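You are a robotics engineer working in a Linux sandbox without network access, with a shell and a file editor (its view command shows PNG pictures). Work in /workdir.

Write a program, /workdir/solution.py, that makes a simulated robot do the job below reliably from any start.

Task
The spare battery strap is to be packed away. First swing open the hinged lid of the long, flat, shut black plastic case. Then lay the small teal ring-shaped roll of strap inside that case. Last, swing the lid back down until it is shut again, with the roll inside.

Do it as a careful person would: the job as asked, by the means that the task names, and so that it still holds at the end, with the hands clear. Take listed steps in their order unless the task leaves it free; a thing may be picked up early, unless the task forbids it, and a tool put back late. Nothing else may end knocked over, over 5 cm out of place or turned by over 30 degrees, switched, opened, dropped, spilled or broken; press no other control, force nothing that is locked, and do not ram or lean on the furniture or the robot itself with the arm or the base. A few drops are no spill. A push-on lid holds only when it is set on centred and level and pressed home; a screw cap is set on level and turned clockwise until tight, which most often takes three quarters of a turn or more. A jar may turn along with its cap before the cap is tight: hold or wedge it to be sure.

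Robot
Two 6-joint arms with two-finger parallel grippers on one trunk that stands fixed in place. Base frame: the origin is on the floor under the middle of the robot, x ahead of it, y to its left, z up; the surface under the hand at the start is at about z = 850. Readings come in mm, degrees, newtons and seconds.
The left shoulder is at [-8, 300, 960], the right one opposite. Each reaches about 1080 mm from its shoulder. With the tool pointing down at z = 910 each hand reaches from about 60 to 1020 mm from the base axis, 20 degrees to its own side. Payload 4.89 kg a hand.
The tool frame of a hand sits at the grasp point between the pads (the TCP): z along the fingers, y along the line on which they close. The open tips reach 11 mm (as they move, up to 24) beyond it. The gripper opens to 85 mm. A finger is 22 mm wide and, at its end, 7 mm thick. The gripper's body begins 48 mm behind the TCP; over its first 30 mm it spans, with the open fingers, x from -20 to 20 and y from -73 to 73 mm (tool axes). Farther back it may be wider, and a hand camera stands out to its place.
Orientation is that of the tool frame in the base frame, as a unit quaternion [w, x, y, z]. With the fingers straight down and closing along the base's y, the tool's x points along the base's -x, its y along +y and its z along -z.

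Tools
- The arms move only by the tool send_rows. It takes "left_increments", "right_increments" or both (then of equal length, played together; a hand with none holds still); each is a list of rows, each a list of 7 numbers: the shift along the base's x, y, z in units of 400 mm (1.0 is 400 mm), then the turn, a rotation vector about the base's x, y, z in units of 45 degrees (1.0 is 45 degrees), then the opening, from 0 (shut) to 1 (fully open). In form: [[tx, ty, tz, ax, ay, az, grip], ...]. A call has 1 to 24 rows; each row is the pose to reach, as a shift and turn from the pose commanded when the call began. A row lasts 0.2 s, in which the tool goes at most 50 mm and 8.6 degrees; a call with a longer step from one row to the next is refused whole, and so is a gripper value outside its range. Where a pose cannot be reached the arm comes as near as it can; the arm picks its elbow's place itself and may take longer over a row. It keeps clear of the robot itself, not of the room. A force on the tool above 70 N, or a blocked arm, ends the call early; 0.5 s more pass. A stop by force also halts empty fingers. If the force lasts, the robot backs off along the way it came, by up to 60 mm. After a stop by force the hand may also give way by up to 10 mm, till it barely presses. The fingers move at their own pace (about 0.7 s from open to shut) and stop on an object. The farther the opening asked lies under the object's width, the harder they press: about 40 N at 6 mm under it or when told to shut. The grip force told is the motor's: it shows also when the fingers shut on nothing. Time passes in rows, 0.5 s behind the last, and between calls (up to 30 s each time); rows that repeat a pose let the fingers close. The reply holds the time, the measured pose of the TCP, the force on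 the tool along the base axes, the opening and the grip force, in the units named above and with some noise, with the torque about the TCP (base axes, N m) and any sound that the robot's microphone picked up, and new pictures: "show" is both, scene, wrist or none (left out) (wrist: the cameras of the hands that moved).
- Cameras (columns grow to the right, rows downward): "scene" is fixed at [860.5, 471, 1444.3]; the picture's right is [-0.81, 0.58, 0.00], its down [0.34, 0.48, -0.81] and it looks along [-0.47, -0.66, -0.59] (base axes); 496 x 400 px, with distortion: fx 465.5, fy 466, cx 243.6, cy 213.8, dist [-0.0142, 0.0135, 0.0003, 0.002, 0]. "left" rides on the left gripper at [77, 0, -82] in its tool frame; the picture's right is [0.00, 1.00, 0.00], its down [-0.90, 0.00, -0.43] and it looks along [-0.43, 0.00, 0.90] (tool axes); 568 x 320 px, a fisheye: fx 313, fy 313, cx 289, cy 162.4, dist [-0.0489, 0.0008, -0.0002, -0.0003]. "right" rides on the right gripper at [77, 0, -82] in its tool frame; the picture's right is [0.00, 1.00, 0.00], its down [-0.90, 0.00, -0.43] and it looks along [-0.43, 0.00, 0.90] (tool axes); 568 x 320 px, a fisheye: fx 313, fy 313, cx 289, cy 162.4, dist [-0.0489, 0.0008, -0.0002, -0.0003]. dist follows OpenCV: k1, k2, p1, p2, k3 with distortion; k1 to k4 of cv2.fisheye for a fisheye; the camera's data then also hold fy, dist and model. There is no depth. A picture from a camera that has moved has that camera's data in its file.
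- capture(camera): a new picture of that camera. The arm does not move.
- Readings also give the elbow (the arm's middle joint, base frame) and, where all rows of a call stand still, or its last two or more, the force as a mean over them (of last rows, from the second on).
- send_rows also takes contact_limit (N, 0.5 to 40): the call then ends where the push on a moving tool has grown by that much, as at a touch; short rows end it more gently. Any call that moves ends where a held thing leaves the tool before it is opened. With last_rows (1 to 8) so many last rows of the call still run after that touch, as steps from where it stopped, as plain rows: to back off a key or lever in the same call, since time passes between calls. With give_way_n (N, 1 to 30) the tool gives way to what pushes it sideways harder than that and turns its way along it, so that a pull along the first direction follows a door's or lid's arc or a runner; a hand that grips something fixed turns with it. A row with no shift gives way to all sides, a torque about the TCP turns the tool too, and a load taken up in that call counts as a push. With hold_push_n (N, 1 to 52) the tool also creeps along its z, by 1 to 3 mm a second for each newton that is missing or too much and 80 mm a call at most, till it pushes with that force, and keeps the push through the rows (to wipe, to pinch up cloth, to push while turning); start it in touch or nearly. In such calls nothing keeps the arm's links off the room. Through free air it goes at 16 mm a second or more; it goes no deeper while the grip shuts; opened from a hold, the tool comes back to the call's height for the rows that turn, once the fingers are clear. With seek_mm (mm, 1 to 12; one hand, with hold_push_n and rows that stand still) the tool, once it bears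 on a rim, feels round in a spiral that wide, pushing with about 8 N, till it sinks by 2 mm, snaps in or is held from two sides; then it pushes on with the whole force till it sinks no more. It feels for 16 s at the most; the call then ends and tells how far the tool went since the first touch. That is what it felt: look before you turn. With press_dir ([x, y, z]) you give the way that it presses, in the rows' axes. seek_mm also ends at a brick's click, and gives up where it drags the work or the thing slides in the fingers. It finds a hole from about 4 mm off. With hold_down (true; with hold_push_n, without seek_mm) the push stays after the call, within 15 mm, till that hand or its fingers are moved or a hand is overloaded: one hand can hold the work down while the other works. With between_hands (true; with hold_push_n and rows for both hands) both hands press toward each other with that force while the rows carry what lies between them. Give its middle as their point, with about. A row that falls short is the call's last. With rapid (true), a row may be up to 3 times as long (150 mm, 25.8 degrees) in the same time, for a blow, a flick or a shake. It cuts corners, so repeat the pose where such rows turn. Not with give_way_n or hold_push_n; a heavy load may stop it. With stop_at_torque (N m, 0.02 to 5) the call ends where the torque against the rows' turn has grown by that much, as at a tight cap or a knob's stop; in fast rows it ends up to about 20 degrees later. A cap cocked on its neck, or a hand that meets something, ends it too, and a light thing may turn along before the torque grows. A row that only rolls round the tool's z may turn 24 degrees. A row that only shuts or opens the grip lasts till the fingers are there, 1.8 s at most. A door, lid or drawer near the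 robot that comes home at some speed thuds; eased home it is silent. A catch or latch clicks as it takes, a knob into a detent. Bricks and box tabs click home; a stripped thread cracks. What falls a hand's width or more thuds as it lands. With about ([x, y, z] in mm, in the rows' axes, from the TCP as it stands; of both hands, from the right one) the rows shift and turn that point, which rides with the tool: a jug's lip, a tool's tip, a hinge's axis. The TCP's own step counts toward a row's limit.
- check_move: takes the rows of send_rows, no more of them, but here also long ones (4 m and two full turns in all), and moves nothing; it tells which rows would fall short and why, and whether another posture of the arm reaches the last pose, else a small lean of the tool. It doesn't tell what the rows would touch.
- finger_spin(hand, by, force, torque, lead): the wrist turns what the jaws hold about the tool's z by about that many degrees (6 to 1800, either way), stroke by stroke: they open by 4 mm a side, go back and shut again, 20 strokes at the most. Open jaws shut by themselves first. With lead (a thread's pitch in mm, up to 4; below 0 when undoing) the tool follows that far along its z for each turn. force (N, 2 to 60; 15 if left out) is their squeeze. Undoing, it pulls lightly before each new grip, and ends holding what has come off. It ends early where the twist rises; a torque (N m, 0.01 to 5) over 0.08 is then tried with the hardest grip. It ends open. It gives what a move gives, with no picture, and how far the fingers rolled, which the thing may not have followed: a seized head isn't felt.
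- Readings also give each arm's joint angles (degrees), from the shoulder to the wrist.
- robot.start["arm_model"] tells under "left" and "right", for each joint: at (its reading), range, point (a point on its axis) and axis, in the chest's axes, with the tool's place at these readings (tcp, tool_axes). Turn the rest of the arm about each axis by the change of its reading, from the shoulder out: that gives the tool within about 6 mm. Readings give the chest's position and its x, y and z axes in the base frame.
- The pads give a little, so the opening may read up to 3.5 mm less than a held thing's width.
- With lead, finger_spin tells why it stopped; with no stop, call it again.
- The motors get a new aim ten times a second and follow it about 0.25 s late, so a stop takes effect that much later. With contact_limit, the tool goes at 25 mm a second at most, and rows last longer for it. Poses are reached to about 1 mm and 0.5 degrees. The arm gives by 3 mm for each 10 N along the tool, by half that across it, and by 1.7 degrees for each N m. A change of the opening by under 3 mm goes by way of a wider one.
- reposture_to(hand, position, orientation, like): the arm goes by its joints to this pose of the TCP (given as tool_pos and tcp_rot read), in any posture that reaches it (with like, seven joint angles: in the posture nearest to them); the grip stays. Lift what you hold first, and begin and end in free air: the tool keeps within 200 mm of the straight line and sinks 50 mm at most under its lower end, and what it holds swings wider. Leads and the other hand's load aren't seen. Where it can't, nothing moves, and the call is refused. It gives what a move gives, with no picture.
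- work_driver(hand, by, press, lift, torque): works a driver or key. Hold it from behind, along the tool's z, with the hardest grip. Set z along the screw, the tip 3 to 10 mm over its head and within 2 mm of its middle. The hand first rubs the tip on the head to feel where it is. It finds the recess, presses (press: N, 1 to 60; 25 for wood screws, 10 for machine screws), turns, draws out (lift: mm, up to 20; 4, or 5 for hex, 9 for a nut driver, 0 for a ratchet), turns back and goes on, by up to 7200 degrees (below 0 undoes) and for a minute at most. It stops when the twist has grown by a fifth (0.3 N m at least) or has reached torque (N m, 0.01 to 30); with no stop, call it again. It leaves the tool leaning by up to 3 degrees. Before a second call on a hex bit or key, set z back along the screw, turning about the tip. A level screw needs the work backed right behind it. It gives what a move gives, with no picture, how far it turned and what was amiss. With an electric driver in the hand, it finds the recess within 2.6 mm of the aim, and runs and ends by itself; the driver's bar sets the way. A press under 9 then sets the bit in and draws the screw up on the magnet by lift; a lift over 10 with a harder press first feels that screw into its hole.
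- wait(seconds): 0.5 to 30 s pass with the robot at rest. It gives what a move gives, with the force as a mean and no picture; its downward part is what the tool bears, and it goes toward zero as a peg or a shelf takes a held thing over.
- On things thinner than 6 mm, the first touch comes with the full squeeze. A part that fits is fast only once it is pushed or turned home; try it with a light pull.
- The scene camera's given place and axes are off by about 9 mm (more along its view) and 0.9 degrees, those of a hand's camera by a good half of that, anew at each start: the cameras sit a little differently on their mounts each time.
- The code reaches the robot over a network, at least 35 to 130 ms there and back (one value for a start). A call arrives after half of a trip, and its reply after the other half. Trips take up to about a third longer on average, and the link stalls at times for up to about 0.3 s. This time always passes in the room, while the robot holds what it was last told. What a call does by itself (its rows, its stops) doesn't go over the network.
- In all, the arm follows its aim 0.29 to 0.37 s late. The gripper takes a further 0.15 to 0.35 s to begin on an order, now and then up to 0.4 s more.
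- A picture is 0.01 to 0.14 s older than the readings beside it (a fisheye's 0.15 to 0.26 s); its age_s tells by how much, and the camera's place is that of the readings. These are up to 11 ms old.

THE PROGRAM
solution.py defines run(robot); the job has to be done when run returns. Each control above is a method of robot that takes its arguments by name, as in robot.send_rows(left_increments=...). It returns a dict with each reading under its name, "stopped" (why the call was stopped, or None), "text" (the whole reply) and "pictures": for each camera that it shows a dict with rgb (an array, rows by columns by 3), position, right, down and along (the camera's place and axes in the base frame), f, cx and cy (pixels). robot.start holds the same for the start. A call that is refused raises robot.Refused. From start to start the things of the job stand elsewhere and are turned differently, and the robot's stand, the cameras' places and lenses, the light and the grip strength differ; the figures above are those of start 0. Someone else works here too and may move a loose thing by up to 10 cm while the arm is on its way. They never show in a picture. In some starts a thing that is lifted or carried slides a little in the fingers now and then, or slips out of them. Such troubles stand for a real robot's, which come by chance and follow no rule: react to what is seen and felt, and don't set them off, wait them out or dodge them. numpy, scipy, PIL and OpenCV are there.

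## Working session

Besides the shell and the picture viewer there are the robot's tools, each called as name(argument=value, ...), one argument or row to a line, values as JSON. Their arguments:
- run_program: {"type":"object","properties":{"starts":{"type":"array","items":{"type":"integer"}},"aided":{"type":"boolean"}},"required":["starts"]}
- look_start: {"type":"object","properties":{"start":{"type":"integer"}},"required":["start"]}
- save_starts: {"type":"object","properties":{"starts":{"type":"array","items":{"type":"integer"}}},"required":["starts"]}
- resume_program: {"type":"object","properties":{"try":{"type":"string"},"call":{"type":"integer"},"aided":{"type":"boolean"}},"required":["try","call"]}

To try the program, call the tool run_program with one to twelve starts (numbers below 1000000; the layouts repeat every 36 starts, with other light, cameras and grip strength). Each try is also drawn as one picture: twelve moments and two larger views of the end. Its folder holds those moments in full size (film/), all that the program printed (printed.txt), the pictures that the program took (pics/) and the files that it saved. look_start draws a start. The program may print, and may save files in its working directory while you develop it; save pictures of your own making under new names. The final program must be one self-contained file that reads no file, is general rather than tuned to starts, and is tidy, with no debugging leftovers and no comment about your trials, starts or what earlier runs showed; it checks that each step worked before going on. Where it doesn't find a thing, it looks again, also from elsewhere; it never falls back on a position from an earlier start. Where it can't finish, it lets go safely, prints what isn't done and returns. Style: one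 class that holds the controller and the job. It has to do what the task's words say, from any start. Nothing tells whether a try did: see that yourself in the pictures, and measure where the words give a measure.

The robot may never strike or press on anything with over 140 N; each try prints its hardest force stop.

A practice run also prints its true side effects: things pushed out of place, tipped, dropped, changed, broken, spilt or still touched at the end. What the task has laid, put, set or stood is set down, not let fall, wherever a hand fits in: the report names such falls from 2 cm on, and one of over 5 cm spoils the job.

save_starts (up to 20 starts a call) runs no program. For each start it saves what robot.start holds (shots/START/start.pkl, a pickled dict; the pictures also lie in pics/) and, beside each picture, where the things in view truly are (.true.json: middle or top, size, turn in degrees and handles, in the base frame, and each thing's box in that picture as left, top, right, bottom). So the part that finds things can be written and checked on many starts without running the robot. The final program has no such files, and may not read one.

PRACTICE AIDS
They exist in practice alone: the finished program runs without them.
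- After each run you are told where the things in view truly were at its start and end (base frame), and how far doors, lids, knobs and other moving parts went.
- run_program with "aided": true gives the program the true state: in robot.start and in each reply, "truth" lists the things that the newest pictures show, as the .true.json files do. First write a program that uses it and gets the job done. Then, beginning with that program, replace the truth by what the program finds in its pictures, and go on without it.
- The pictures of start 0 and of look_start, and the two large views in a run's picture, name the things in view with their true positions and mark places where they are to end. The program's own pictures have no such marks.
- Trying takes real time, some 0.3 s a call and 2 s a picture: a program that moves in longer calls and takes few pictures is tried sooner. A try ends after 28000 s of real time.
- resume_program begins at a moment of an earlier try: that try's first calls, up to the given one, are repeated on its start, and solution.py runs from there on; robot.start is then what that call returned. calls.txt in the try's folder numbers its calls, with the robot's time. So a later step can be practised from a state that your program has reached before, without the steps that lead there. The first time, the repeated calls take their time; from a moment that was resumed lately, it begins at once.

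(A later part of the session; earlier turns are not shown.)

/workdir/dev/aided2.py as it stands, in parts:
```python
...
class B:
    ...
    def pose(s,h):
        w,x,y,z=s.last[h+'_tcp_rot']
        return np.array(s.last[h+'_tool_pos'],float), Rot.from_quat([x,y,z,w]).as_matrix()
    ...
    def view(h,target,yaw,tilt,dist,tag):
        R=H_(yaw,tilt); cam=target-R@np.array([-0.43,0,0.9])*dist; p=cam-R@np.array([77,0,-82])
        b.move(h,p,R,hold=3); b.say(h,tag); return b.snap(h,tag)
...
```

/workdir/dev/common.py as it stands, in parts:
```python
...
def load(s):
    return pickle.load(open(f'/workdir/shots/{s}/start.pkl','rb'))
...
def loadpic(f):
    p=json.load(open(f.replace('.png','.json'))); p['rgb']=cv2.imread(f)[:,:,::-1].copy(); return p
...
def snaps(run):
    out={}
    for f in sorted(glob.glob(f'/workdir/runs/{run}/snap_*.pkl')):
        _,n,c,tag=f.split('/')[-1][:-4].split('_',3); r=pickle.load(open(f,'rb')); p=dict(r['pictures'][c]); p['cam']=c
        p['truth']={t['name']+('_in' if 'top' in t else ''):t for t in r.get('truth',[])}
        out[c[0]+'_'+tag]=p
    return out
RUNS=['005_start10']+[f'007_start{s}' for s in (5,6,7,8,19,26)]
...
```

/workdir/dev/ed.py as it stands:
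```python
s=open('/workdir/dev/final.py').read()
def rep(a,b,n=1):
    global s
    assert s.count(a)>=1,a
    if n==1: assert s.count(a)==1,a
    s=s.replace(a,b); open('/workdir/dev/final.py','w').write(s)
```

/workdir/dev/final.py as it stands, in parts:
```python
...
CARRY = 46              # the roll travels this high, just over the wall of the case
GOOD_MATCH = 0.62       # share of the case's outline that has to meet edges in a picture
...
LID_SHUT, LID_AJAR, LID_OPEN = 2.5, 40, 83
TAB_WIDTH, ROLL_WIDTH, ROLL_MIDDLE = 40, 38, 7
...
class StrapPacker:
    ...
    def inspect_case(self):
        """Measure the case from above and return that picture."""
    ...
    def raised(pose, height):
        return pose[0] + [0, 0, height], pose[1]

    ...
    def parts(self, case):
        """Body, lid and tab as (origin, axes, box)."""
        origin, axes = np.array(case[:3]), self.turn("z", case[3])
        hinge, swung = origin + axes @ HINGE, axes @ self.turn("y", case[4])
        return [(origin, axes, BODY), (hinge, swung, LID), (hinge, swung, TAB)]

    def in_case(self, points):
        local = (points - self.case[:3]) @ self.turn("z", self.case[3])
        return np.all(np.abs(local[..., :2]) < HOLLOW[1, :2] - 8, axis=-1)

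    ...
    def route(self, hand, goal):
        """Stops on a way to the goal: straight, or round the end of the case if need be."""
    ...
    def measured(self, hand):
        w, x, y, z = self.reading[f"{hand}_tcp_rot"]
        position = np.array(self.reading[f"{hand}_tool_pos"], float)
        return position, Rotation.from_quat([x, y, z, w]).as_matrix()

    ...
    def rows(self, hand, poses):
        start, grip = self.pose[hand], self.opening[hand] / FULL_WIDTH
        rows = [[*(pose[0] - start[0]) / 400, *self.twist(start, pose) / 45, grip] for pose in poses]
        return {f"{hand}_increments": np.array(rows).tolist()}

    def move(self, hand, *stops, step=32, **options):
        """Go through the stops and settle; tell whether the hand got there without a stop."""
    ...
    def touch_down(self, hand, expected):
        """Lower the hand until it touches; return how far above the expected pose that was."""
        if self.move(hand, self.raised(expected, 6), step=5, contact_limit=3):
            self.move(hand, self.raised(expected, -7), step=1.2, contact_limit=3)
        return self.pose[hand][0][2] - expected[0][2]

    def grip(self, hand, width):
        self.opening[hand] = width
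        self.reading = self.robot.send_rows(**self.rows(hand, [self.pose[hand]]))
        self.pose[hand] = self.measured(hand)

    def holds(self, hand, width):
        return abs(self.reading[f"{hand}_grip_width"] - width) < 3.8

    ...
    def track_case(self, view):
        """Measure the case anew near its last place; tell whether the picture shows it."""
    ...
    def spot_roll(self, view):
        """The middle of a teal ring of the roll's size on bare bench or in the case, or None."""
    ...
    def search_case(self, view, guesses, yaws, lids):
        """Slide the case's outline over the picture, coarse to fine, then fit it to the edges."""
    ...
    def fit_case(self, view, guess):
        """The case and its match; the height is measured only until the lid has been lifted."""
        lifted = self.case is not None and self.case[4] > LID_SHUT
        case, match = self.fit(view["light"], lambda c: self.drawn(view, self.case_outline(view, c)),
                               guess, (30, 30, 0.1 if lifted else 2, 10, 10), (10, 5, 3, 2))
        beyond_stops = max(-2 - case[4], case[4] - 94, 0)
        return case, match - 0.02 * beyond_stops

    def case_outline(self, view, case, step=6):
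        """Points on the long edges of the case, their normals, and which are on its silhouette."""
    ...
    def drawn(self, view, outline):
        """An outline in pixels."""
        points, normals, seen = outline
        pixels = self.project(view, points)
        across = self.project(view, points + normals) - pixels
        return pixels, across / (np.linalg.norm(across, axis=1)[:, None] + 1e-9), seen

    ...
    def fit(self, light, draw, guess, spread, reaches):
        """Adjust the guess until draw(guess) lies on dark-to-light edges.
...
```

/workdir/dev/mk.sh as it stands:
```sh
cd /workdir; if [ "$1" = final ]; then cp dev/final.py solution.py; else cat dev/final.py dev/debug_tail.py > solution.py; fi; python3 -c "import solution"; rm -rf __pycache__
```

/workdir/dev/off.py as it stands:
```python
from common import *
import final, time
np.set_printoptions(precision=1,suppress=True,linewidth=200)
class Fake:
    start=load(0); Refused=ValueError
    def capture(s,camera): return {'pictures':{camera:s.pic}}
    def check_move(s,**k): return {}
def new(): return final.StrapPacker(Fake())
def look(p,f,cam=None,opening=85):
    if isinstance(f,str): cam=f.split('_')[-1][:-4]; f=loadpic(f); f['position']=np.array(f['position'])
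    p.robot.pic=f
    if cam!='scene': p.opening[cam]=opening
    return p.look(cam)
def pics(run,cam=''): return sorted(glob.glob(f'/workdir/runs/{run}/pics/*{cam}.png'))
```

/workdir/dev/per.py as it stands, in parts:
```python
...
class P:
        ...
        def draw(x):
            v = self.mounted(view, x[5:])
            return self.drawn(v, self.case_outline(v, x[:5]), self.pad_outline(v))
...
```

View /workdir/runs/010_start36/film.png

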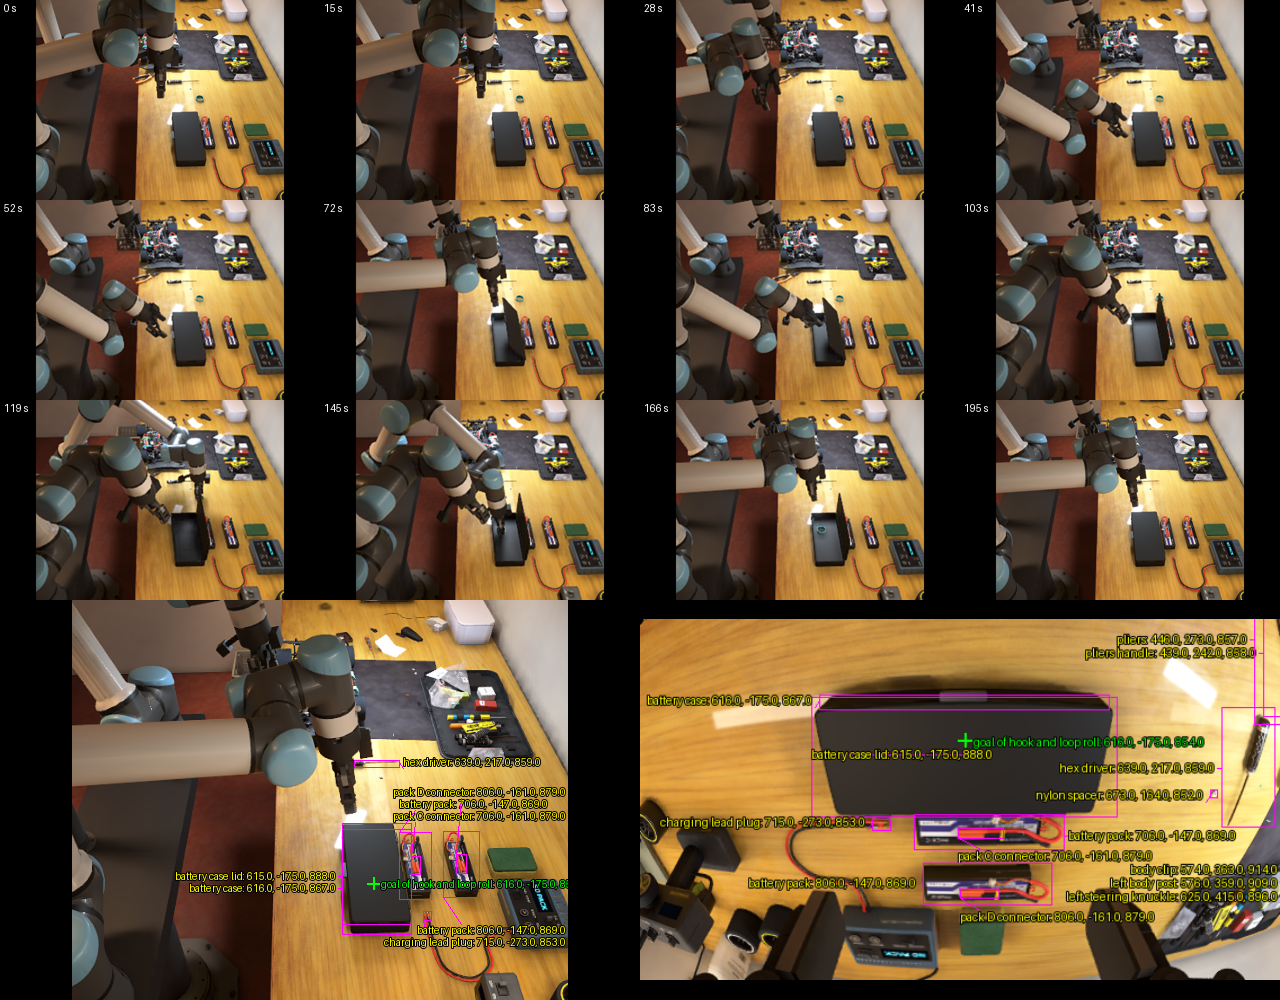

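```bash
cd /workdir/dev; python3 - <<'EOF'
from ed import rep
rep('''            pixels, across, seen = draw(values[:-1])
''','''            pixels, across, outline = draw(values[:-1])
''')
rep('seen = seen & np.isfinite','seen = outline & np.isfinite')
rep('max(seen.sum(), 60)','max(seen.sum(), 0.8 * outline.sum(), 1)')
rep('''        near, _ = self.search_case(view, [self.case], range(-30, 31, 15), range(0, 91, 10))
        guesses = [self.case, near] + [[*near[:2], self.case[2], near[3], lid]
                                       for lid in range(0, 91, 6)]
        case, match = max((self.fit_case(view, guess) for guess in guesses), key=lambda fit: fit[1])
        if match > GOOD_MATCH:
            self.case = case
        return match > GOOD_MATCH
''','''        fits = [self.fit_case(view, self.case)]
        if fits[0][1] < GOOD_MATCH:
            fits.append(self.search_case(view, [self.case], range(-30, 31, 15), range(0, 91, 10)))
            fits += [self.fit_case(view, [*case[:4], lid])
                     for case, lid in product((self.case, fits[1][0]), range(0, 91, 6))]
        case, match = max(fits, key=lambda fit: fit[1])
        if match > FAIR_MATCH:
            self.case = case
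        return match > FAIR_MATCH
''')
rep('if match > GOOD_MATCH:','if match > FAIR_MATCH:')
rep("GOOD_MATCH = 0.62       # share of the case's outline that has to meet edges in a picture","FAIR_MATCH, GOOD_MATCH = 0.62, 0.76  # share of the case's outline that meets edges in a picture")
rep('"""Measure the case anew near its last place; tell whether the picture shows it."""','"""Measure the case anew, searching if it isn\'t as expected; tell whether it is seen."""')
rep('''        """The case and its match; the height is measured only until the lid has been lifted."""
        lifted = self.case is not None and self.case[4] > LID_SHUT
        case, match = self.fit(view["light"], lambda c: self.drawn(view, self.case_outline(view, c)),
                               guess, (30, 30, 0.1 if lifted else 2, 10, 10), (10, 5, 3, 2))
''','''        """The state of the case near the guess that suits the picture best, and how well."""
        case, match = self.fit(view["light"], lambda c: self.drawn(view, self.case_outline(view, c)),
                               guess, (30, 30, self.height_doubt, 10, 10), (8, 5, 3, 2))
''')
rep('''        self.packed = False
''','''        self.height_doubt = 3.0
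        self.packed = False
''')
rep('''< 40:
                return view''','''< 40:
                self.height_doubt = 0.2
                return view''')
rep('''            view = self.inspect_case()
            lid = self.case[4]
            if lid >= LID_OPEN:
                roll = self.spot_roll(view)
                self.packed = roll is not None and self.in_case(roll)
            if pressed_home and lid < LID_SHUT:
''','''            roll = self.spot_roll(self.inspect_case())
            lid = self.case[4]
            if roll is not None or lid >= LID_OPEN:
                self.packed = roll is not None and self.in_case(roll)
            if self.packed and pressed_home and lid < LID_SHUT:
''')
rep('''            self.move(hand, *arc, step=5, contact_limit=8)
''','''            self.move(hand, *arc, step=7, contact_limit=8)
            self.case[4] = last
''')
rep('''                seated = abs(self.pose[hand][0][2] - home[0][2]) < 4.5
''','''                seated = abs(self.pose[hand][0][2] - home[0][2]) < 4.5
            self.case[4] = 0
''')
rep('self.raised(self.pose[hand], 5))','self.raised(self.pose[hand], 4))')
rep('''            if self.holds(hand, ROLL_WIDTH):
                self.touch_down(hand, goal)
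            self.grip(hand, ROLL_WIDTH + 20)
''','''            if self.holds(hand, ROLL_WIDTH):
                self.touch_down(hand, goal)
            self.grip(hand, ROLL_WIDTH + 20)
''')
rep('''        self.opening[hand] = width
        self.reading = self.robot.send_rows(**self.rows(hand, [self.pose[hand]]))
        self.pose[hand] = self.measured(hand)
''','''        if width != self.opening[hand]:
            self.opening[hand] = width
            self.reading = self.robot.send_rows(**self.rows(hand, [self.pose[hand]]))
            self.pose[hand] = self.measured(hand)
''')
EOF
python3 - <<'EOF'
from off import *
def tab(p,c):
    o,R,b=p.parts(c)[2]; return o+R@[-124,0,0]
D=[]
for run in RUNS:
    S=snaps(run); D.append((run,[load(int(run.split('start')[1]))['pictures']['right'],S['r_park'],S['r_v2']],S['r_v1'],S['r_v6'],S['r_v1']['truth']['battery case_in']['top'][:2]))
for run,c in (('010_start36',[619,-175]),('010_start42',[569,-225])):
    F=pics(run,'right'); k=[i for i,f in enumerate(F) if loadpic(f)['position'][2]<1000][0]; D.append((run,F[:k-1],F[k-1],F[k],c))
for run,cal,ov,pre,c in D:
    p=new(); c0=np.array([*c,850,0,0.])
    for f in cal: look(p,f,'right')
    p.case=c0+[3,2,0,.5,0]; p.track_case(look(p,ov,'right')); v=look(p,pre,'right'); print(run,round(p.mount_match['right'],2),p.case-c0,end=' ')
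    for hd in (0.2,0.5,2):
        p.height_doubt=hd; c,q=p.fit_case(v,p.case); print('|',tab(p,c)-tab(p,c0),round(q,2),end=' ')
    print()
EOF
```

```text
005_start10 0.96 [-2.1 -1.4 -1.1 -0.2 -1. ] | [-4.5 -0.4 -2.2] 0.89 | [-4.2 -0.4 -2.3] 0.89 | [-2.1 -0.4 -2.5] 0.88 
007_start5 1.0 [ 0.1 -0.9 -1.3 -0.2 -0.2] | [ 1.1 -0.4 -1.1] 0.87 | [ 1.1 -0.4 -1. ] 0.87 | [ 1.1 -0.4 -1.1] 0.87 
007_start6 1.0 [-1.  -1.8 -1.4 -0.2 -0.2] | [-0.1 -1.5 -0.8] 0.83 | [ 0.  -1.5 -0.8] 0.83 | [ 0.5 -1.4 -0.9] 0.83 
007_start7 1.0 [ 0.5 -0.5 -1.2 -0.1 -0.5] | [ 2.   0.1 -0.8] 0.84 | [ 1.8  0.2 -0.7] 0.85 | [ 0.8  0.2 -0.7] 0.85 
007_start8 1.0 [-1.3 -1.7 -1.8 -0.3 -0.2] | [ 0.6 -1.2 -1.1] 0.82 | [ 0.7 -1.2 -1.1] 0.82 | [ 1.1 -1.3 -1.2] 0.82 
007_start19 1.0 [ 0.3 -2.  -1.9 -0.2 -0.4] | [ 2.4 -1.3 -1. ] 0.81 | [ 2.1 -1.3 -0.9] 0.81 | [ 0.9 -1.4 -0.7] 0.82 
007_start26 1.0 [-1.3  0.  -0.9 -0.1 -0.3] | [ 0.6 -0.4 -0.8] 0.83 | [ 0.8 -0.4 -0.9] 0.83 | [ 1.5 -0.3 -0.9] 0.83 
010_start36 1.0 [ 1.6  1.  -2.1  0.4 -0.5] | [ 3.3  0.5 -1.2] 0.81 | [ 3.   0.6 -1.3] 0.81 | [ 0.9  0.4 -1. ] 0.81 
010_start42 1.0 [-1.  -2.7 -0.4 -0.1 -0.9] | [-1.6 -2.1 -0.7] 0.84 | [-1.2 -2.1 -0.7] 0.83 | [ 0.4 -2.1 -0.7] 0.83 
```

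```bash
cd /workdir/dev; python3 - <<'EOF'
from ed import rep
rep('(30, 30, self.height_doubt, 10, 10)','(30, 30, 2.5, 10, 10)')
rep('''        self.height_doubt = 3.0
''','')
rep('''                self.height_doubt = 0.2
''','')
rep('''        route = self.route(hand, self.raised(goal, CARRY - floor))
        if self.holds(hand, ROLL_WIDTH) and self.move(hand, *route, step=22):
            if self.holds(hand, ROLL_WIDTH):
                self.touch_down(hand, goal)
            self.grip(hand, ROLL_WIDTH + 20)
''','''        above = self.raised(goal, self.pose[hand][0][2] - goal[0][2])
        if self.move(hand, *self.route(hand, above), step=25) and self.holds(hand, ROLL_WIDTH):
            self.touch_down(hand, self.raised(above, floor - CARRY))
            self.grip(hand, ROLL_WIDTH + 20)
''')
EOF
bash mk.sh
cat > log.sh <<'EOF'
for d in "$@"; do echo "== $d"; cut -c1-230 $d/printed.txt | sed 's/stopped in row//; s/(\(left\|right\) hand): the force on the tool changed by as much as was asked.*/TOUCH/; s/ *$//' | grep -v '^$'; done
EOF
cat > brief.py <<'EOF'
import sys,re
for d in sys.argv[1:]:
    L=[l.strip() for l in open(d+'/printed.txt') if l.strip()]; o=[]; cal={}
    for l in L:
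        w=l.split()
        if w[0]=='>>': o.append({'lift_lid_by_tab':'TAB','push_lid_open':'OPEN','push_lid_shut':'SHUT','pick_roll':'PICK','lay_roll':'LAY','find_case':'FIND'}.get(w[1],w[1].upper()))
        elif w[0]=='calibrate': cal[w[1][0]]=w[-1]
        elif w[0]=='track_case': o.append(('' if w[1]=='True' else 'LOST')+'%.0f°'%float(re.search(r'(\S+) *\]',l)[1])+re.search(r'q=0?(\S+)',l)[1])
        elif w[0]=='choose_grasp':
            s=''.join(w[1:3])+f'c{w[4]}g{w[6]}'
            if s!=o[-1]: o.append(s)
        elif w[0]=='touch_down': o.append('td'+w[1])
        elif w[0]=='route' and float(w[-1])<10: o.append('gap'+w[-1])
        elif w[0]=='move' and ('thud' in l or 'click' in l or ('stopped' in l and 'as was asked' not in l)): o.append('!!'+l[l.index(' w '):])
        elif w[0]=='grip' and ('thud' in l or 'stopped' in l): o.append('!!'+l)
        elif w[0] in('Done:',): o.append('Done')
        elif w[0] not in ('move','grip','route','spot_roll','find_case'): o.append(l)
    print(d.split('start')[-1],*[k+v for k,v in cal.items()],*o)
EOF
```

```text
(no output)
```

run_program(
  starts=[38,43,45,46,49,55,56,62],
)

```text
start 38: the program ran to its end; ended at 183 s after 118 calls; force stops 0; side effects: none; picture: runs/011_start38/film.png
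truly, at the start (base frame, mm): battery case lid middle [669.0, -175.0, 888.0], turned to -0.0 degrees (shut 0.0, open 92.0); hook and loop roll middle [917.0, 2.0, 856.0], turned -126.0 degrees; battery case top [669.0, -175.0, 854.0], turned -90.0 degrees; pliers handle middle [489.0, 242.0, 858.0], turned to 0.0 degrees (shut 0.0, open 32.0); pliers middle [496.0, 273.0, 857.0], turned -153.0 degrees; right body post middle [535.0, 355.0, 909.0], turned to -0.0 degrees (shut -90.0, open 90.0); hex driver middle [689.0, 217.0, 859.0], turned 1.0 degrees; left body post middle [626.0, 359.0, 909.0], turned to -0.0 degrees (shut -90.0, open 90.0); front wheel middle [478.0, 403.0, 896.0], turned -86.0 degrees; battery case middle [669.0, -175.0, 867.0], turned -90.0 degrees; transmitter power switch middle [807.0, -533.0, 1042.0], slid to 0.0 (shut 0.0, open 8.0)
truly, at the end (base frame, mm): battery case lid middle [667.0, -174.0, 888.0], turned to -0.0 degrees (shut 0.0, open 92.0); hook and loop roll middle [671.0, -120.0, 860.0], turned -147.0 degrees; battery case top [668.0, -174.0, 854.0], turned -90.0 degrees; battery case middle [668.0, -174.0, 867.0], turned -90.0 degrees; pack C connector middle [756.0, -161.0, 879.0], turned to -0.0 degrees (shut 0.0, open 40.0); pliers handle middle [489.0, 242.0, 858.0], turned to 0.0 degrees (shut 0.0, open 32.0); pliers middle [496.0, 273.0, 857.0], turned -153.0 degrees; battery pack middle [756.0, -147.0, 869.0], turned -90.0 degrees; charging lead plug middle [765.0, -273.0, 853.0], turned 0.0 degrees; pack D connector middle [856.0, -161.0, 879.0], turned to -0.0 degrees (shut 0.0, open 40.0); body clip middle [624.0, 363.0, 914.0], turned -144.0 degrees; left body post middle [626.0, 359.0, 909.0], turned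 to -0.0 degrees (shut -90.0, open 90.0); battery pack middle [856.0, -147.0, 869.0], turned -90.0 degrees; hex driver middle [689.0, 217.0, 859.0], turned 1.0 degrees; black charging lead middle [826.0, -358.0, 854.0]; red charging lead middle [823.0, -365.0, 853.0]
truly, parts that move: battery case lid turns from 0 (shut) to 92 (open) degrees: -0 at the start, -0 to 92 on the way, -0 at the end; pliers handle turns from 0 (shut) to 32 (open) degrees: 0 at the start, 0 to 0 on the way, 0 at the end; right body post turns from -90 (shut) to 90 (open) degrees: -0 at the start, -0 to -0 on the way, -0 at the end; left body post turns from -90 (shut) to 90 (open) degrees: -0 at the start, -0 to -0 on the way, -0 at the end; transmitter power switch slides from 0 (shut) to 8 (open) mm: 0 at the start, 0 to 0 on the way, 0 at the end; pack A connector turns from 0 (shut) to 40 (open) degrees: -0 at the start, -0 to -0 on the way, -0 at the end; left steering knuckle turns from -14 (shut) to 14 (open) degrees: 0 at the start, 0 to 0 on the way, 0 at the end; right front axle turns from 0 (shut) to 360 (open) degrees: -0 at the start, -0 to -0 on the way, -0 at the end

start 43: the program ran to its end; ended at 162 s after 110 calls; force stops 0; side effects: none; picture: runs/011_start43/film.png
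truly, at the start (base frame, mm): battery case lid middle [669.0, -175.0, 888.0], turned to -0.0 degrees (shut 0.0, open 92.0); hook and loop roll middle [993.0, 153.0, 856.0], turned -43.0 degrees; battery case top [669.0, -175.0, 854.0], turned -90.0 degrees; battery case middle [669.0, -175.0, 867.0], turned -90.0 degrees; pliers handle middle [489.0, 242.0, 858.0], turned to 0.0 degrees (shut 0.0, open 32.0); pliers middle [496.0, 273.0, 857.0], turned -153.0 degrees; pack C connector middle [756.0, -161.0, 879.0], turned to -0.0 degrees (shut 0.0, open 40.0); body clip middle [531.0, 354.0, 914.0], turned -65.0 degrees; charging lead plug middle [765.0, -273.0, 853.0], turned 0.0 degrees; hex driver middle [689.0, 217.0, 859.0], turned 1.0 degrees; right body post middle [535.0, 355.0, 909.0], turned to -0.0 degrees (shut -90.0, open 90.0); battery pack middle [756.0, -147.0, 869.0], turned -90.0 degrees; transmitter power switch middle [807.0, -533.0, 1042.0], slid to 0.0 (shut 0.0, open 8.0); left body post middle [626.0, 359.0, 909.0], turned to -0.0 degrees (shut -90.0, open 90.0); body clip middle [624.0, 363.0, 914.0], turned -144.0 degrees; front wheel middle [478.0, 403.0, 896.0], turned -86.0 degrees
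truly, at the end (base frame, mm): battery case lid middle [667.0, -175.0, 888.0], turned to -0.0 degrees (shut 0.0, open 92.0); hook and loop roll middle [672.0, -124.0, 860.0], turned -58.0 degrees; battery case top [667.0, -175.0, 854.0], turned -90.0 degrees; battery case middle [667.0, -175.0, 867.0], turned -90.0 degrees; pack C connector middle [756.0, -161.0, 879.0], turned to -0.0 degrees (shut 0.0, open 40.0); pliers handle middle [489.0, 242.0, 858.0], turned to 0.0 degrees (shut 0.0, open 32.0); pliers middle [496.0, 273.0, 857.0], turned -153.0 degrees; battery pack middle [756.0, -147.0, 869.0], turned -90.0 degrees; front wheel middle [478.0, 403.0, 896.0], turned -86.0 degrees; charging lead plug middle [765.0, -273.0, 853.0], turned 0.0 degrees; pack D connector middle [856.0, -161.0, 879.0], turned to -0.0 degrees (shut 0.0, open 40.0); body clip middle [624.0, 363.0, 914.0], turned -144.0 degrees; left body post middle [626.0, 359.0, 909.0], turned to -0.0 degrees (shut -90.0, open 90.0); battery pack middle [856.0, -147.0, 869.0], turned -90.0 degrees; hex driver middle [689.0, 217.0, 859.0], turned 1.0 degrees; right front battery strap middle [499.0, 490.0, 895.0], turned -90.0 degrees
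truly, parts that move: battery case lid turns from 0 (shut) to 92 (open) degrees: -0 at the start, -0 to 90.6 on the way, -0 at the end; pliers handle turns from 0 (shut) to 32 (open) degrees: 0 at the start, 0 to 0 on the way, 0 at the end; pack C connector turns from 0 (shut) to 40 (open) degrees: -0 at the start, -0 to -0 on the way, -0 at the end; right body post turns from -90 (shut) to 90 (open) degrees: -0 at the start, -0 to -0 on the way, -0 at the end; transmitter power switch slides from 0 (shut) to 8 (open) mm: 0 at the start, 0 to 0 on the way, 0 at the end; left body post turns from -90 (shut) to 90 (open) degrees: -0 at the start, -0 to -0 on the way, -0 at the end; right front axle turns from 0 (shut) to 360 (open) degrees: -0 at the start, -0 to -0 on the way, -0 at the end; pack D connector turns from 0 (shut) to 40 (open) degrees: -0 at the start, -0 to -0 on the way, -0 at the end

start 45: the program ran to its end; ended at 144 s after 67 calls; force stops 0; side effects: none; picture: runs/011_start45/film.png
truly, at the start (base frame, mm): battery case lid middle [569.0, -175.0, 888.0], turned to -0.0 degrees (shut 0.0, open 92.0); hook and loop roll middle [816.0, -9.0, 856.0], turned -166.0 degrees; battery case top [569.0, -175.0, 854.0], turned -90.0 degrees; transmitter power switch middle [707.0, -533.0, 1042.0], slid to 0.0 (shut 0.0, open 8.0); steering trim knob middle [707.0, -582.0, 1043.0], turned to -0.0 degrees (shut -90.0, open 90.0); steering wheel middle [666.0, -594.0, 1002.0], turned to 0.0 degrees (shut 0.0, open 35.0); throttle trigger middle [710.0, -541.0, 951.0], turned to -0.0 degrees (shut 0.0, open 24.0); radio transmitter middle [710.0, -568.0, 966.0], turned -90.0 degrees; red charging lead middle [723.0,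 -365.0, 853.0]; black charging lead middle [726.0, -358.0, 854.0]; charging lead plug middle [665.0, -273.0, 853.0], turned 0.0 degrees; pliers handle middle [389.0, 242.0, 858.0], turned to 0.0 degrees (shut 0.0, open 32.0); yellow-ringed spare front wheel middle [660.0, -700.0, 867.0], turned -90.0 degrees; pliers middle [396.0, 273.0, 857.0], turned -153.0 degrees; battery case middle [569.0, -175.0, 867.0], turned -90.0 degrees; hex driver middle [589.0, 217.0, 859.0], turned 1.0 degrees
truly, at the end (base frame, mm): battery case lid middle [570.0, -176.0, 888.0], turned to -0.0 degrees (shut 0.0, open 92.0); hook and loop roll middle [553.0, -130.0, 860.0], turned -151.0 degrees; battery case top [570.0, -176.0, 854.0], turned -90.0 degrees; battery case middle [570.0, -176.0, 867.0], turned -90.0 degrees; pliers handle middle [389.0, 242.0, 858.0], turned to 0.0 degrees (shut 0.0, open 32.0); pack C connector middle [656.0, -161.0, 879.0], turned to -0.0 degrees (shut 0.0, open 40.0); pliers middle [396.0, 273.0, 857.0], turned -153.0 degrees; battery pack middle [656.0, -147.0, 869.0], turned -90.0 degrees; body clip middle [524.0, 363.0, 914.0], turned -144.0 degrees; left body post middle [526.0, 359.0, 909.0], turned to -0.0 degrees (shut -90.0, open 90.0); hex driver middle [589.0, 217.0, 859.0], turned 1.0 degrees; charging lead plug middle [665.0, -273.0, 853.0], turned 0.0 degrees; pack D connector middle [756.0, -161.0, 879.0], turned to -0.0 degrees (shut 0.0, open 40.0); battery pack middle [756.0, -147.0, 869.0], turned -90.0 degrees; nylon spacer middle [623.0, 164.0, 852.0], turned -86.0 degrees; left steering knuckle middle [575.0, 415.0, 896.0], turned to 0.0 degrees (shut -14.0, open 14.0)
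truly, parts that move: battery case lid turns from 0 (shut) to 92 (open) degrees: -0 at the start, -0 to 88.4 on the way, -0 at the end; transmitter power switch slides from 0 (shut) to 8 (open) mm: 0 at the start, 0 to 0 on the way, 0 at the end; steering trim knob turns from -90 (shut) to 90 (open) degrees: -0 at the start, -0 to -0 on the way, -0 at the end; steering wheel turns from 0 (shut) to 35 (open) degrees: 0 at the start, 0 to 0 on the way, 0 at the end; throttle trigger turns from 0 (shut) to 24 (open) degrees: -0 at the start, -0 to -0 on the way, -0 at the end; pliers handle turns from 0 (shut) to 32 (open) degrees: 0 at the start, 0 to 0 on the way, 0 at the end; right body post turns from -90 (shut) to 90 (open) degrees: -0 at the start, -0 to -0 on the way, -0 at the end; left body post turns from -90 (shut) to 90 (open) degrees: -0 at the start, -0 to -0 on the way, -0 at the end

start 46: the program ran to its end; ended at 134 s after 60 calls; force stops 0; side effects: none; picture: runs/011_start46/film.png
truly, at the start (base frame, mm): battery case lid middle [669.0, -125.0, 888.0], turned to -0.0 degrees (shut 0.0, open 92.0); hook and loop roll middle [771.0, 172.0, 856.0], turned -143.0 degrees; battery case top [669.0, -125.0, 854.0], turned -90.0 degrees; body clip middle [531.0, 404.0, 914.0], turned -65.0 degrees; hex driver middle [689.0, 267.0, 859.0], turned 1.0 degrees; right body post middle [535.0, 405.0, 909.0], turned to -0.0 degrees (shut -90.0, open 90.0); left body post middle [626.0, 409.0, 909.0], turned to -0.0 degrees (shut -90.0, open 90.0); pliers handle middle [489.0, 292.0, 858.0], turned to 0.0 degrees (shut 0.0, open 32.0); pliers middle [496.0, 323.0, 857.0], turned -153.0 degrees; front wheel middle [478.0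, 453.0, 896.0], turned -86.0 degrees; left steering knuckle middle [675.0, 465.0, 896.0], turned to 0.0 degrees (shut -14.0, open 14.0); front wheel middle [681.0, 466.0, 896.0], turned 94.0 degrees; black battery lead middle [500.0, 529.0, 909.0]; red battery lead middle [494.0, 529.0, 908.0]; right front battery strap middle [499.0, 540.0, 895.0], turned -90.0 degrees; right battery plug middle [494.0, 560.0, 907.0], turned 4.0 degrees
truly, at the end (base frame, mm): battery case lid middle [670.0, -124.0, 888.0], turned to -0.0 degrees (shut 0.0, open 92.0); hook and loop roll middle [653.0, -75.0, 860.0], turned -129.0 degrees; battery case top [670.0, -124.0, 854.0], turned -90.0 degrees; battery case middle [670.0, -124.0, 867.0], turned -90.0 degrees; pack C connector middle [756.0, -111.0, 879.0], turned to -0.0 degrees (shut 0.0, open 40.0); battery pack middle [756.0, -97.0, 869.0], turned -90.0 degrees; pliers handle middle [489.0, 292.0, 858.0], turned to 0.0 degrees (shut 0.0, open 32.0); pliers middle [496.0, 323.0, 857.0], turned -153.0 degrees; charging lead plug middle [765.0, -223.0, 853.0], turned 0.0 degrees; pack D connector middle [856.0, -111.0, 879.0], turned to -0.0 degrees (shut 0.0, open 40.0); battery pack middle [856.0, -97.0, 869.0], turned -90.0 degrees; hex driver middle [689.0, 267.0, 859.0], turned 1.0 degrees; body clip middle [624.0, 413.0, 914.0], turned -144.0 degrees; left body post middle [626.0, 409.0, 909.0], turned to -0.0 degrees (shut -90.0, open 90.0); black charging lead middle [826.0, -308.0, 854.0]; red charging lead middle [823.0, -315.0, 853.0]
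truly, parts that move: battery case lid turns from 0 (shut) to 92 (open) degrees: -0 at the start, -0 to 90.1 on the way, -0 at the end; right body post turns from -90 (shut) to 90 (open) degrees: -0 at the start, -0 to -0 on the way, -0 at the end; left body post turns from -90 (shut) to 90 (open) degrees: -0 at the start, -0 to -0 on the way, -0 at the end; pliers handle turns from 0 (shut) to 32 (open) degrees: 0 at the start, 0 to 0 on the way, 0 at the end; left steering knuckle turns from -14 (shut) to 14 (open) degrees: 0 at the start, 0 to 0 on the way, 0 at the end; pack C connector turns from 0 (shut) to 40 (open) degrees: -0 at the start, -0 to -0 on the way, -0 at the end; pack D connector turns from 0 (shut) to 40 (open) degrees: -0 at the start, -0 to -0 on the way, -0 at the end; charger mode switch slides from 0 (shut) to 14 (open) mm: 0 at the start, 0 to 0 on the way, 0 at the end

start 49: the program ran to its end; ended at 143 s after 64 calls; force stops 0; side effects: none; picture: runs/011_start49/film.png
truly, at the start (base frame, mm): battery case lid middle [568.0, -175.0, 888.0], turned to -0.0 degrees (shut 0.0, open 92.0); hook and loop roll middle [698.0, -12.0, 856.0], turned 30.0 degrees; battery case top [569.0, -175.0, 854.0], turned -90.0 degrees; transmitter power switch middle [707.0, -533.0, 1042.0], slid to 0.0 (shut 0.0, open 8.0); steering trim knob middle [707.0, -582.0, 1043.0], turned to -0.0 degrees (shut -90.0, open 90.0); steering wheel middle [665.0, -594.0, 1002.0], turned to 0.0 degrees (shut 0.0, open 35.0); charging lead plug middle [665.0, -273.0, 853.0], turned 0.0 degrees; battery case middle [569.0, -175.0, 867.0], turned -90.0 degrees; hex driver middle [589.0, 217.0, 859.0], turned 1.0 degrees; throttle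 trigger middle [710.0, -541.0, 951.0], turned to -0.0 degrees (shut 0.0, open 24.0); pack C connector middle [656.0, -161.0, 879.0], turned to -0.0 degrees (shut 0.0, open 40.0); pliers handle middle [389.0, 242.0, 858.0], turned to 0.0 degrees (shut 0.0, open 32.0); right body post middle [436.0, 355.0, 909.0], turned to -0.0 degrees (shut -90.0, open 90.0); pliers middle [396.0, 273.0, 857.0], turned -153.0 degrees; left body post middle [526.0, 359.0, 909.0], turned to -0.0 degrees (shut -90.0, open 90.0); battery pack middle [656.0, -147.0, 869.0], turned -90.0 degrees
truly, at the end (base frame, mm): battery case lid middle [572.0, -175.0, 888.0], turned to -0.0 degrees (shut 0.0, open 92.0); hook and loop roll middle [570.0, -125.0, 860.0], turned 120.0 degrees; battery case top [573.0, -175.0, 854.0], turned -90.0 degrees; battery case middle [573.0, -175.0, 867.0], turned -90.0 degrees; pliers handle middle [389.0, 242.0, 858.0], turned to 0.0 degrees (shut 0.0, open 32.0); pliers middle [396.0, 273.0, 857.0], turned -153.0 degrees; pack C connector middle [656.0, -161.0, 879.0], turned to -0.0 degrees (shut 0.0, open 40.0); battery pack middle [656.0, -147.0, 869.0], turned -90.0 degrees; body clip middle [524.0, 363.0, 914.0], turned -144.0 degrees; left body post middle [526.0, 359.0, 909.0], turned to -0.0 degrees (shut -90.0, open 90.0); hex driver middle [589.0, 217.0, 859.0], turned 1.0 degrees; front wheel middle [378.0, 403.0, 896.0], turned -86.0 degrees; charging lead plug middle [665.0, -273.0, 853.0], turned 0.0 degrees; pack D connector middle [756.0, -161.0, 879.0], turned to -0.0 degrees (shut 0.0, open 40.0); nylon spacer middle [623.0, 164.0, 852.0], turned -86.0 degrees; battery pack middle [756.0, -147.0, 869.0], turned -90.0 degrees
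truly, parts that move: battery case lid turns from 0 (shut) to 92 (open) degrees: -0 at the start, -0 to 88.8 on the way, -0 at the end; transmitter power switch slides from 0 (shut) to 8 (open) mm: 0 at the start, 0 to 0 on the way, 0 at the end; steering trim knob turns from -90 (shut) to 90 (open) degrees: -0 at the start, -0 to -0 on the way, -0 at the end; steering wheel turns from 0 (shut) to 35 (open) degrees: 0 at the start, 0 to 0 on the way, 0 at the end; throttle trigger turns from 0 (shut) to 24 (open) degrees: -0 at the start, -0 to -0 on the way, -0 at the end; pack C connector turns from 0 (shut) to 40 (open) degrees: -0 at the start, -0 to -0 on the way, -0 at the end; pliers handle turns from 0 (shut) to 32 (open) degrees: 0 at the start, 0 to 0 on the way, 0 at the end; right body post turns from -90 (shut) to 90 (open) degrees: -0 at the start, -0 to -0 on the way, -0 at the end

start 55: the program ran to its end; ended at 140 s after 65 calls; force stops 0; side effects: none; picture: runs/011_start55/film.png
truly, at the start (base frame, mm): battery case lid middle [569.0, -225.0, 888.0], turned to -0.0 degrees (shut 0.0, open 92.0); hook and loop roll middle [557.0, 221.0, 856.0], turned -7.0 degrees; battery case top [569.0, -225.0, 854.0], turned -90.0 degrees; hex driver middle [589.0, 167.0, 859.0], turned 1.0 degrees; body clip middle [431.0, 304.0, 914.0], turned -65.0 degrees; pliers handle middle [389.0, 192.0, 858.0], turned to 0.0 degrees (shut 0.0, open 32.0); right body post middle [435.0, 305.0, 909.0], turned to -0.0 degrees (shut -90.0, open 90.0); steering trim knob middle [707.0, -632.0, 1043.0], turned to -0.0 degrees (shut -90.0, open 90.0); left body post middle [526.0, 309.0, 909.0], turned to -0.0 degrees (shut -90.0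, open 90.0); body clip middle [524.0, 313.0, 914.0], turned -144.0 degrees; pliers middle [396.0, 223.0, 857.0], turned -153.0 degrees; steering wheel middle [666.0, -644.0, 1002.0], turned to 0.0 degrees (shut 0.0, open 35.0); throttle trigger middle [710.0, -591.0, 951.0], turned to -0.0 degrees (shut 0.0, open 24.0); front wheel middle [378.0, 353.0, 896.0], turned -86.0 degrees; radio transmitter middle [710.0, -618.0, 966.0], turned -90.0 degrees; left steering knuckle middle [575.0, 365.0, 896.0], turned to 0.0 degrees (shut -14.0, open 14.0)
truly, at the end (base frame, mm): battery case lid middle [570.0, -225.0, 888.0], turned to -0.0 degrees (shut 0.0, open 92.0); hook and loop roll middle [561.0, -173.0, 860.0], turned -7.0 degrees; battery case top [570.0, -225.0, 854.0], turned -90.0 degrees; right body post middle [435.0, 305.0, 909.0], turned to -0.0 degrees (shut -90.0, open 90.0); battery case middle [570.0, -225.0, 867.0], turned -90.0 degrees; pliers handle middle [389.0, 192.0, 858.0], turned to 0.0 degrees (shut 0.0, open 32.0); pliers middle [396.0, 223.0, 857.0], turned -153.0 degrees; body clip middle [524.0, 313.0, 914.0], turned -144.0 degrees; left body post middle [526.0, 309.0, 909.0], turned to -0.0 degrees (shut -90.0, open 90.0); pack C connector middle [656.0, -211.0, 879.0], turned to -0.0 degrees (shut 0.0, open 40.0); front wheel middle [378.0, 353.0, 896.0], turned -86.0 degrees; battery pack middle [656.0, -197.0, 869.0], turned -90.0 degrees; hex driver middle [589.0, 167.0, 859.0], turned 1.0 degrees; charging lead plug middle [665.0, -323.0, 853.0], turned 0.0 degrees; right front battery strap middle [399.0, 440.0, 895.0], turned -90.0 degrees; left steering knuckle middle [575.0, 365.0, 896.0], turned to 0.0 degrees (shut -14.0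, open 14.0)
truly, parts that move: battery case lid turns from 0 (shut) to 92 (open) degrees: -0 at the start, -0 to 91.4 on the way, -0 at the end; pliers handle turns from 0 (shut) to 32 (open) degrees: 0 at the start, 0 to 0 on the way, 0 at the end; right body post turns from -90 (shut) to 90 (open) degrees: -0 at the start, -0 to -0 on the way, -0 at the end; steering trim knob turns from -90 (shut) to 90 (open) degrees: -0 at the start, -0 to -0 on the way, -0 at the end; left body post turns from -90 (shut) to 90 (open) degrees: -0 at the start, -0 to -0 on the way, -0 at the end; steering wheel turns from 0 (shut) to 35 (open) degrees: 0 at the start, 0 to 0 on the way, 0 at the end; throttle trigger turns from 0 (shut) to 24 (open) degrees: -0 at the start, -0 to -0 on the way, -0 at the end; left steering knuckle turns from -14 (shut) to 14 (open) degrees: 0 at the start, 0 to 0 on the way, 0 at the end

start 56: the program ran to its end; ended at 189 s after 116 calls; force stops 0; side effects: none; picture: runs/011_start56/film.png
truly, at the start (base frame, mm): battery case lid middle [668.0, -175.0, 888.0], turned to -0.0 degrees (shut 0.0, open 92.0); hook and loop roll middle [921.0, -14.0, 856.0], turned -18.0 degrees; battery case top [669.0, -175.0, 854.0], turned -90.0 degrees; battery case middle [669.0, -175.0, 867.0], turned -90.0 degrees; charging lead plug middle [765.0, -273.0, 853.0], turned 0.0 degrees; transmitter power switch middle [807.0, -533.0, 1042.0], slid to 0.0 (shut 0.0, open 8.0); pack C connector middle [756.0, -161.0, 879.0], turned to -0.0 degrees (shut 0.0, open 40.0); pliers handle middle [489.0, 242.0, 858.0], turned to 0.0 degrees (shut 0.0, open 32.0); battery pack middle [756.0, -147.0, 869.0], turned -90.0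 degrees; pliers middle [496.0, 273.0, 857.0], turned -153.0 degrees; right body post middle [536.0, 355.0, 909.0], turned to -0.0 degrees (shut -90.0, open 90.0); steering wheel middle [765.0, -594.0, 1002.0], turned to 0.0 degrees (shut 0.0, open 35.0); steering trim knob middle [807.0, -582.0, 1043.0], turned to -0.0 degrees (shut -90.0, open 90.0); red charging lead middle [823.0, -365.0, 853.0]; throttle trigger middle [810.0, -541.0, 951.0], turned to -0.0 degrees (shut 0.0, open 24.0); black charging lead middle [826.0, -359.0, 854.0]
truly, at the end (base frame, mm): battery case lid middle [672.0, -177.0, 888.0], turned to -0.0 degrees (shut 0.0, open 92.0); hook and loop roll middle [669.0, -127.0, 860.0], turned -4.0 degrees; battery case top [673.0, -177.0, 854.0], turned -90.0 degrees; battery case middle [673.0, -177.0, 867.0], turned -90.0 degrees; pack C connector middle [756.0, -161.0, 879.0], turned to -0.0 degrees (shut 0.0, open 40.0); pliers handle middle [489.0, 242.0, 858.0], turned to 0.0 degrees (shut 0.0, open 32.0); pliers middle [496.0, 273.0, 857.0], turned -153.0 degrees; battery pack middle [756.0, -147.0, 869.0], turned -90.0 degrees; charging lead plug middle [765.0, -273.0, 853.0], turned 0.0 degrees; pack D connector middle [856.0, -161.0, 879.0], turned to -0.0 degrees (shut 0.0, open 40.0); body clip middle [624.0, 363.0, 914.0], turned -144.0 degrees; left body post middle [626.0, 359.0, 909.0], turned to -0.0 degrees (shut -90.0, open 90.0); battery pack middle [856.0, -147.0, 869.0], turned -90.0 degrees; hex driver middle [689.0, 217.0, 859.0], turned 1.0 degrees; black charging lead middle [826.0, -359.0, 854.0]; red charging lead middle [823.0, -365.0, 853.0]
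truly, parts that move: battery case lid turns from 0 (shut) to 92 (open) degrees: -0 at the start, -0 to 89.4 on the way, -0 at the end; transmitter power switch slides from 0 (shut) to 8 (open) mm: 0 at the start, 0 to 0 on the way, 0 at the end; pack C connector turns from 0 (shut) to 40 (open) degrees: -0 at the start, -0 to -0 on the way, -0 at the end; pliers handle turns from 0 (shut) to 32 (open) degrees: 0 at the start, 0 to 0 on the way, 0 at the end; right body post turns from -90 (shut) to 90 (open) degrees: -0 at the start, -0 to -0 on the way, -0 at the end; steering wheel turns from 0 (shut) to 35 (open) degrees: 0 at the start, 0 to 0 on the way, 0 at the end; steering trim knob turns from -90 (shut) to 90 (open) degrees: -0 at the start, -0 to -0 on the way, -0 at the end; throttle trigger turns from 0 (shut) to 24 (open) degrees: -0 at the start, -0 to -0 on the way, -0 at the end

start 62: the program ran to its end; ended at 138 s after 61 calls; force stops 0; side effects: none; picture: runs/011_start62/film.png
truly, at the start (base frame, mm): battery case lid middle [668.0, -175.0, 888.0], turned to -0.0 degrees (shut 0.0, open 92.0); hook and loop roll middle [790.0, 276.0, 856.0], turned -87.0 degrees; battery case top [669.0, -175.0, 854.0], turned -90.0 degrees; body clip middle [531.0, 354.0, 914.0], turned -65.0 degrees; pliers handle middle [489.0, 242.0, 858.0], turned to 0.0 degrees (shut 0.0, open 32.0); right body post middle [536.0, 355.0, 909.0], turned to -0.0 degrees (shut -90.0, open 90.0); hex driver middle [689.0, 217.0, 859.0], turned 1.0 degrees; pliers middle [496.0, 273.0, 857.0], turned -153.0 degrees; left body post middle [626.0, 359.0, 909.0], turned to -0.0 degrees (shut -90.0, open 90.0); front wheel middle [478.0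, 403.0, 896.0], turned -86.0 degrees; left steering knuckle middle [675.0, 415.0, 896.0], turned to 0.0 degrees (shut -14.0, open 14.0); front wheel middle [681.0, 415.0, 896.0], turned 94.0 degrees; black battery lead middle [500.0, 479.0, 909.0]; red battery lead middle [494.0, 479.0, 908.0]; right front battery strap middle [499.0, 490.0, 895.0], turned -90.0 degrees; right battery plug middle [494.0, 510.0, 907.0], turned 3.0 degrees
truly, at the end (base frame, mm): battery case lid middle [669.0, -175.0, 888.0], turned to -0.0 degrees (shut 0.0, open 92.0); hook and loop roll middle [656.0, -124.0, 860.0], turned -177.0 degrees; battery case top [670.0, -175.0, 854.0], turned -90.0 degrees; battery case middle [670.0, -175.0, 867.0], turned -90.0 degrees; pack C connector middle [756.0, -161.0, 879.0], turned to -0.0 degrees (shut 0.0, open 40.0); pliers handle middle [489.0, 242.0, 858.0], turned to 0.0 degrees (shut 0.0, open 32.0); pliers middle [496.0, 273.0, 857.0], turned -153.0 degrees; battery pack middle [756.0, -147.0, 869.0], turned -90.0 degrees; front wheel middle [478.0, 403.0, 896.0], turned -86.0 degrees; charging lead plug middle [765.0, -273.0, 853.0], turned 0.0 degrees; pack D connector middle [856.0, -161.0, 879.0], turned to -0.0 degrees (shut 0.0, open 40.0); body clip middle [624.0, 363.0, 914.0], turned -144.0 degrees; left body post middle [626.0, 359.0, 909.0], turned to -0.0 degrees (shut -90.0, open 90.0); battery pack middle [856.0, -147.0, 869.0], turned -90.0 degrees; hex driver middle [689.0, 217.0, 859.0], turned 1.0 degrees; black charging lead middle [826.0, -359.0, 854.0]
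truly, parts that move: battery case lid turns from 0 (shut) to 92 (open) degrees: -0 at the start, -0 to 91.5 on the way, -0 at the end; pliers handle turns from 0 (shut) to 32 (open) degrees: 0 at the start, 0 to 0 on the way, 0 at the end; right body post turns from -90 (shut) to 90 (open) degrees: -0 at the start, -0 to -0 on the way, -0 at the end; left body post turns from -90 (shut) to 90 (open) degrees: -0 at the start, -0 to -0 on the way, -0 at the end; left steering knuckle turns from -14 (shut) to 14 (open) degrees: 0 at the start, 0 to 0 on the way, 0 at the end; pack A connector turns from 0 (shut) to 40 (open) degrees: -0 at the start, -0 to -0 on the way, -0 at the end; pack C connector turns from 0 (shut) to 40 (open) degrees: -0 at the start, -0 to -0 on the way, -0 at the end; pack D connector turns from 0 (shut) to 40 (open) degrees: -0 at the start, -0 to -0 on the way, -0 at the end
```

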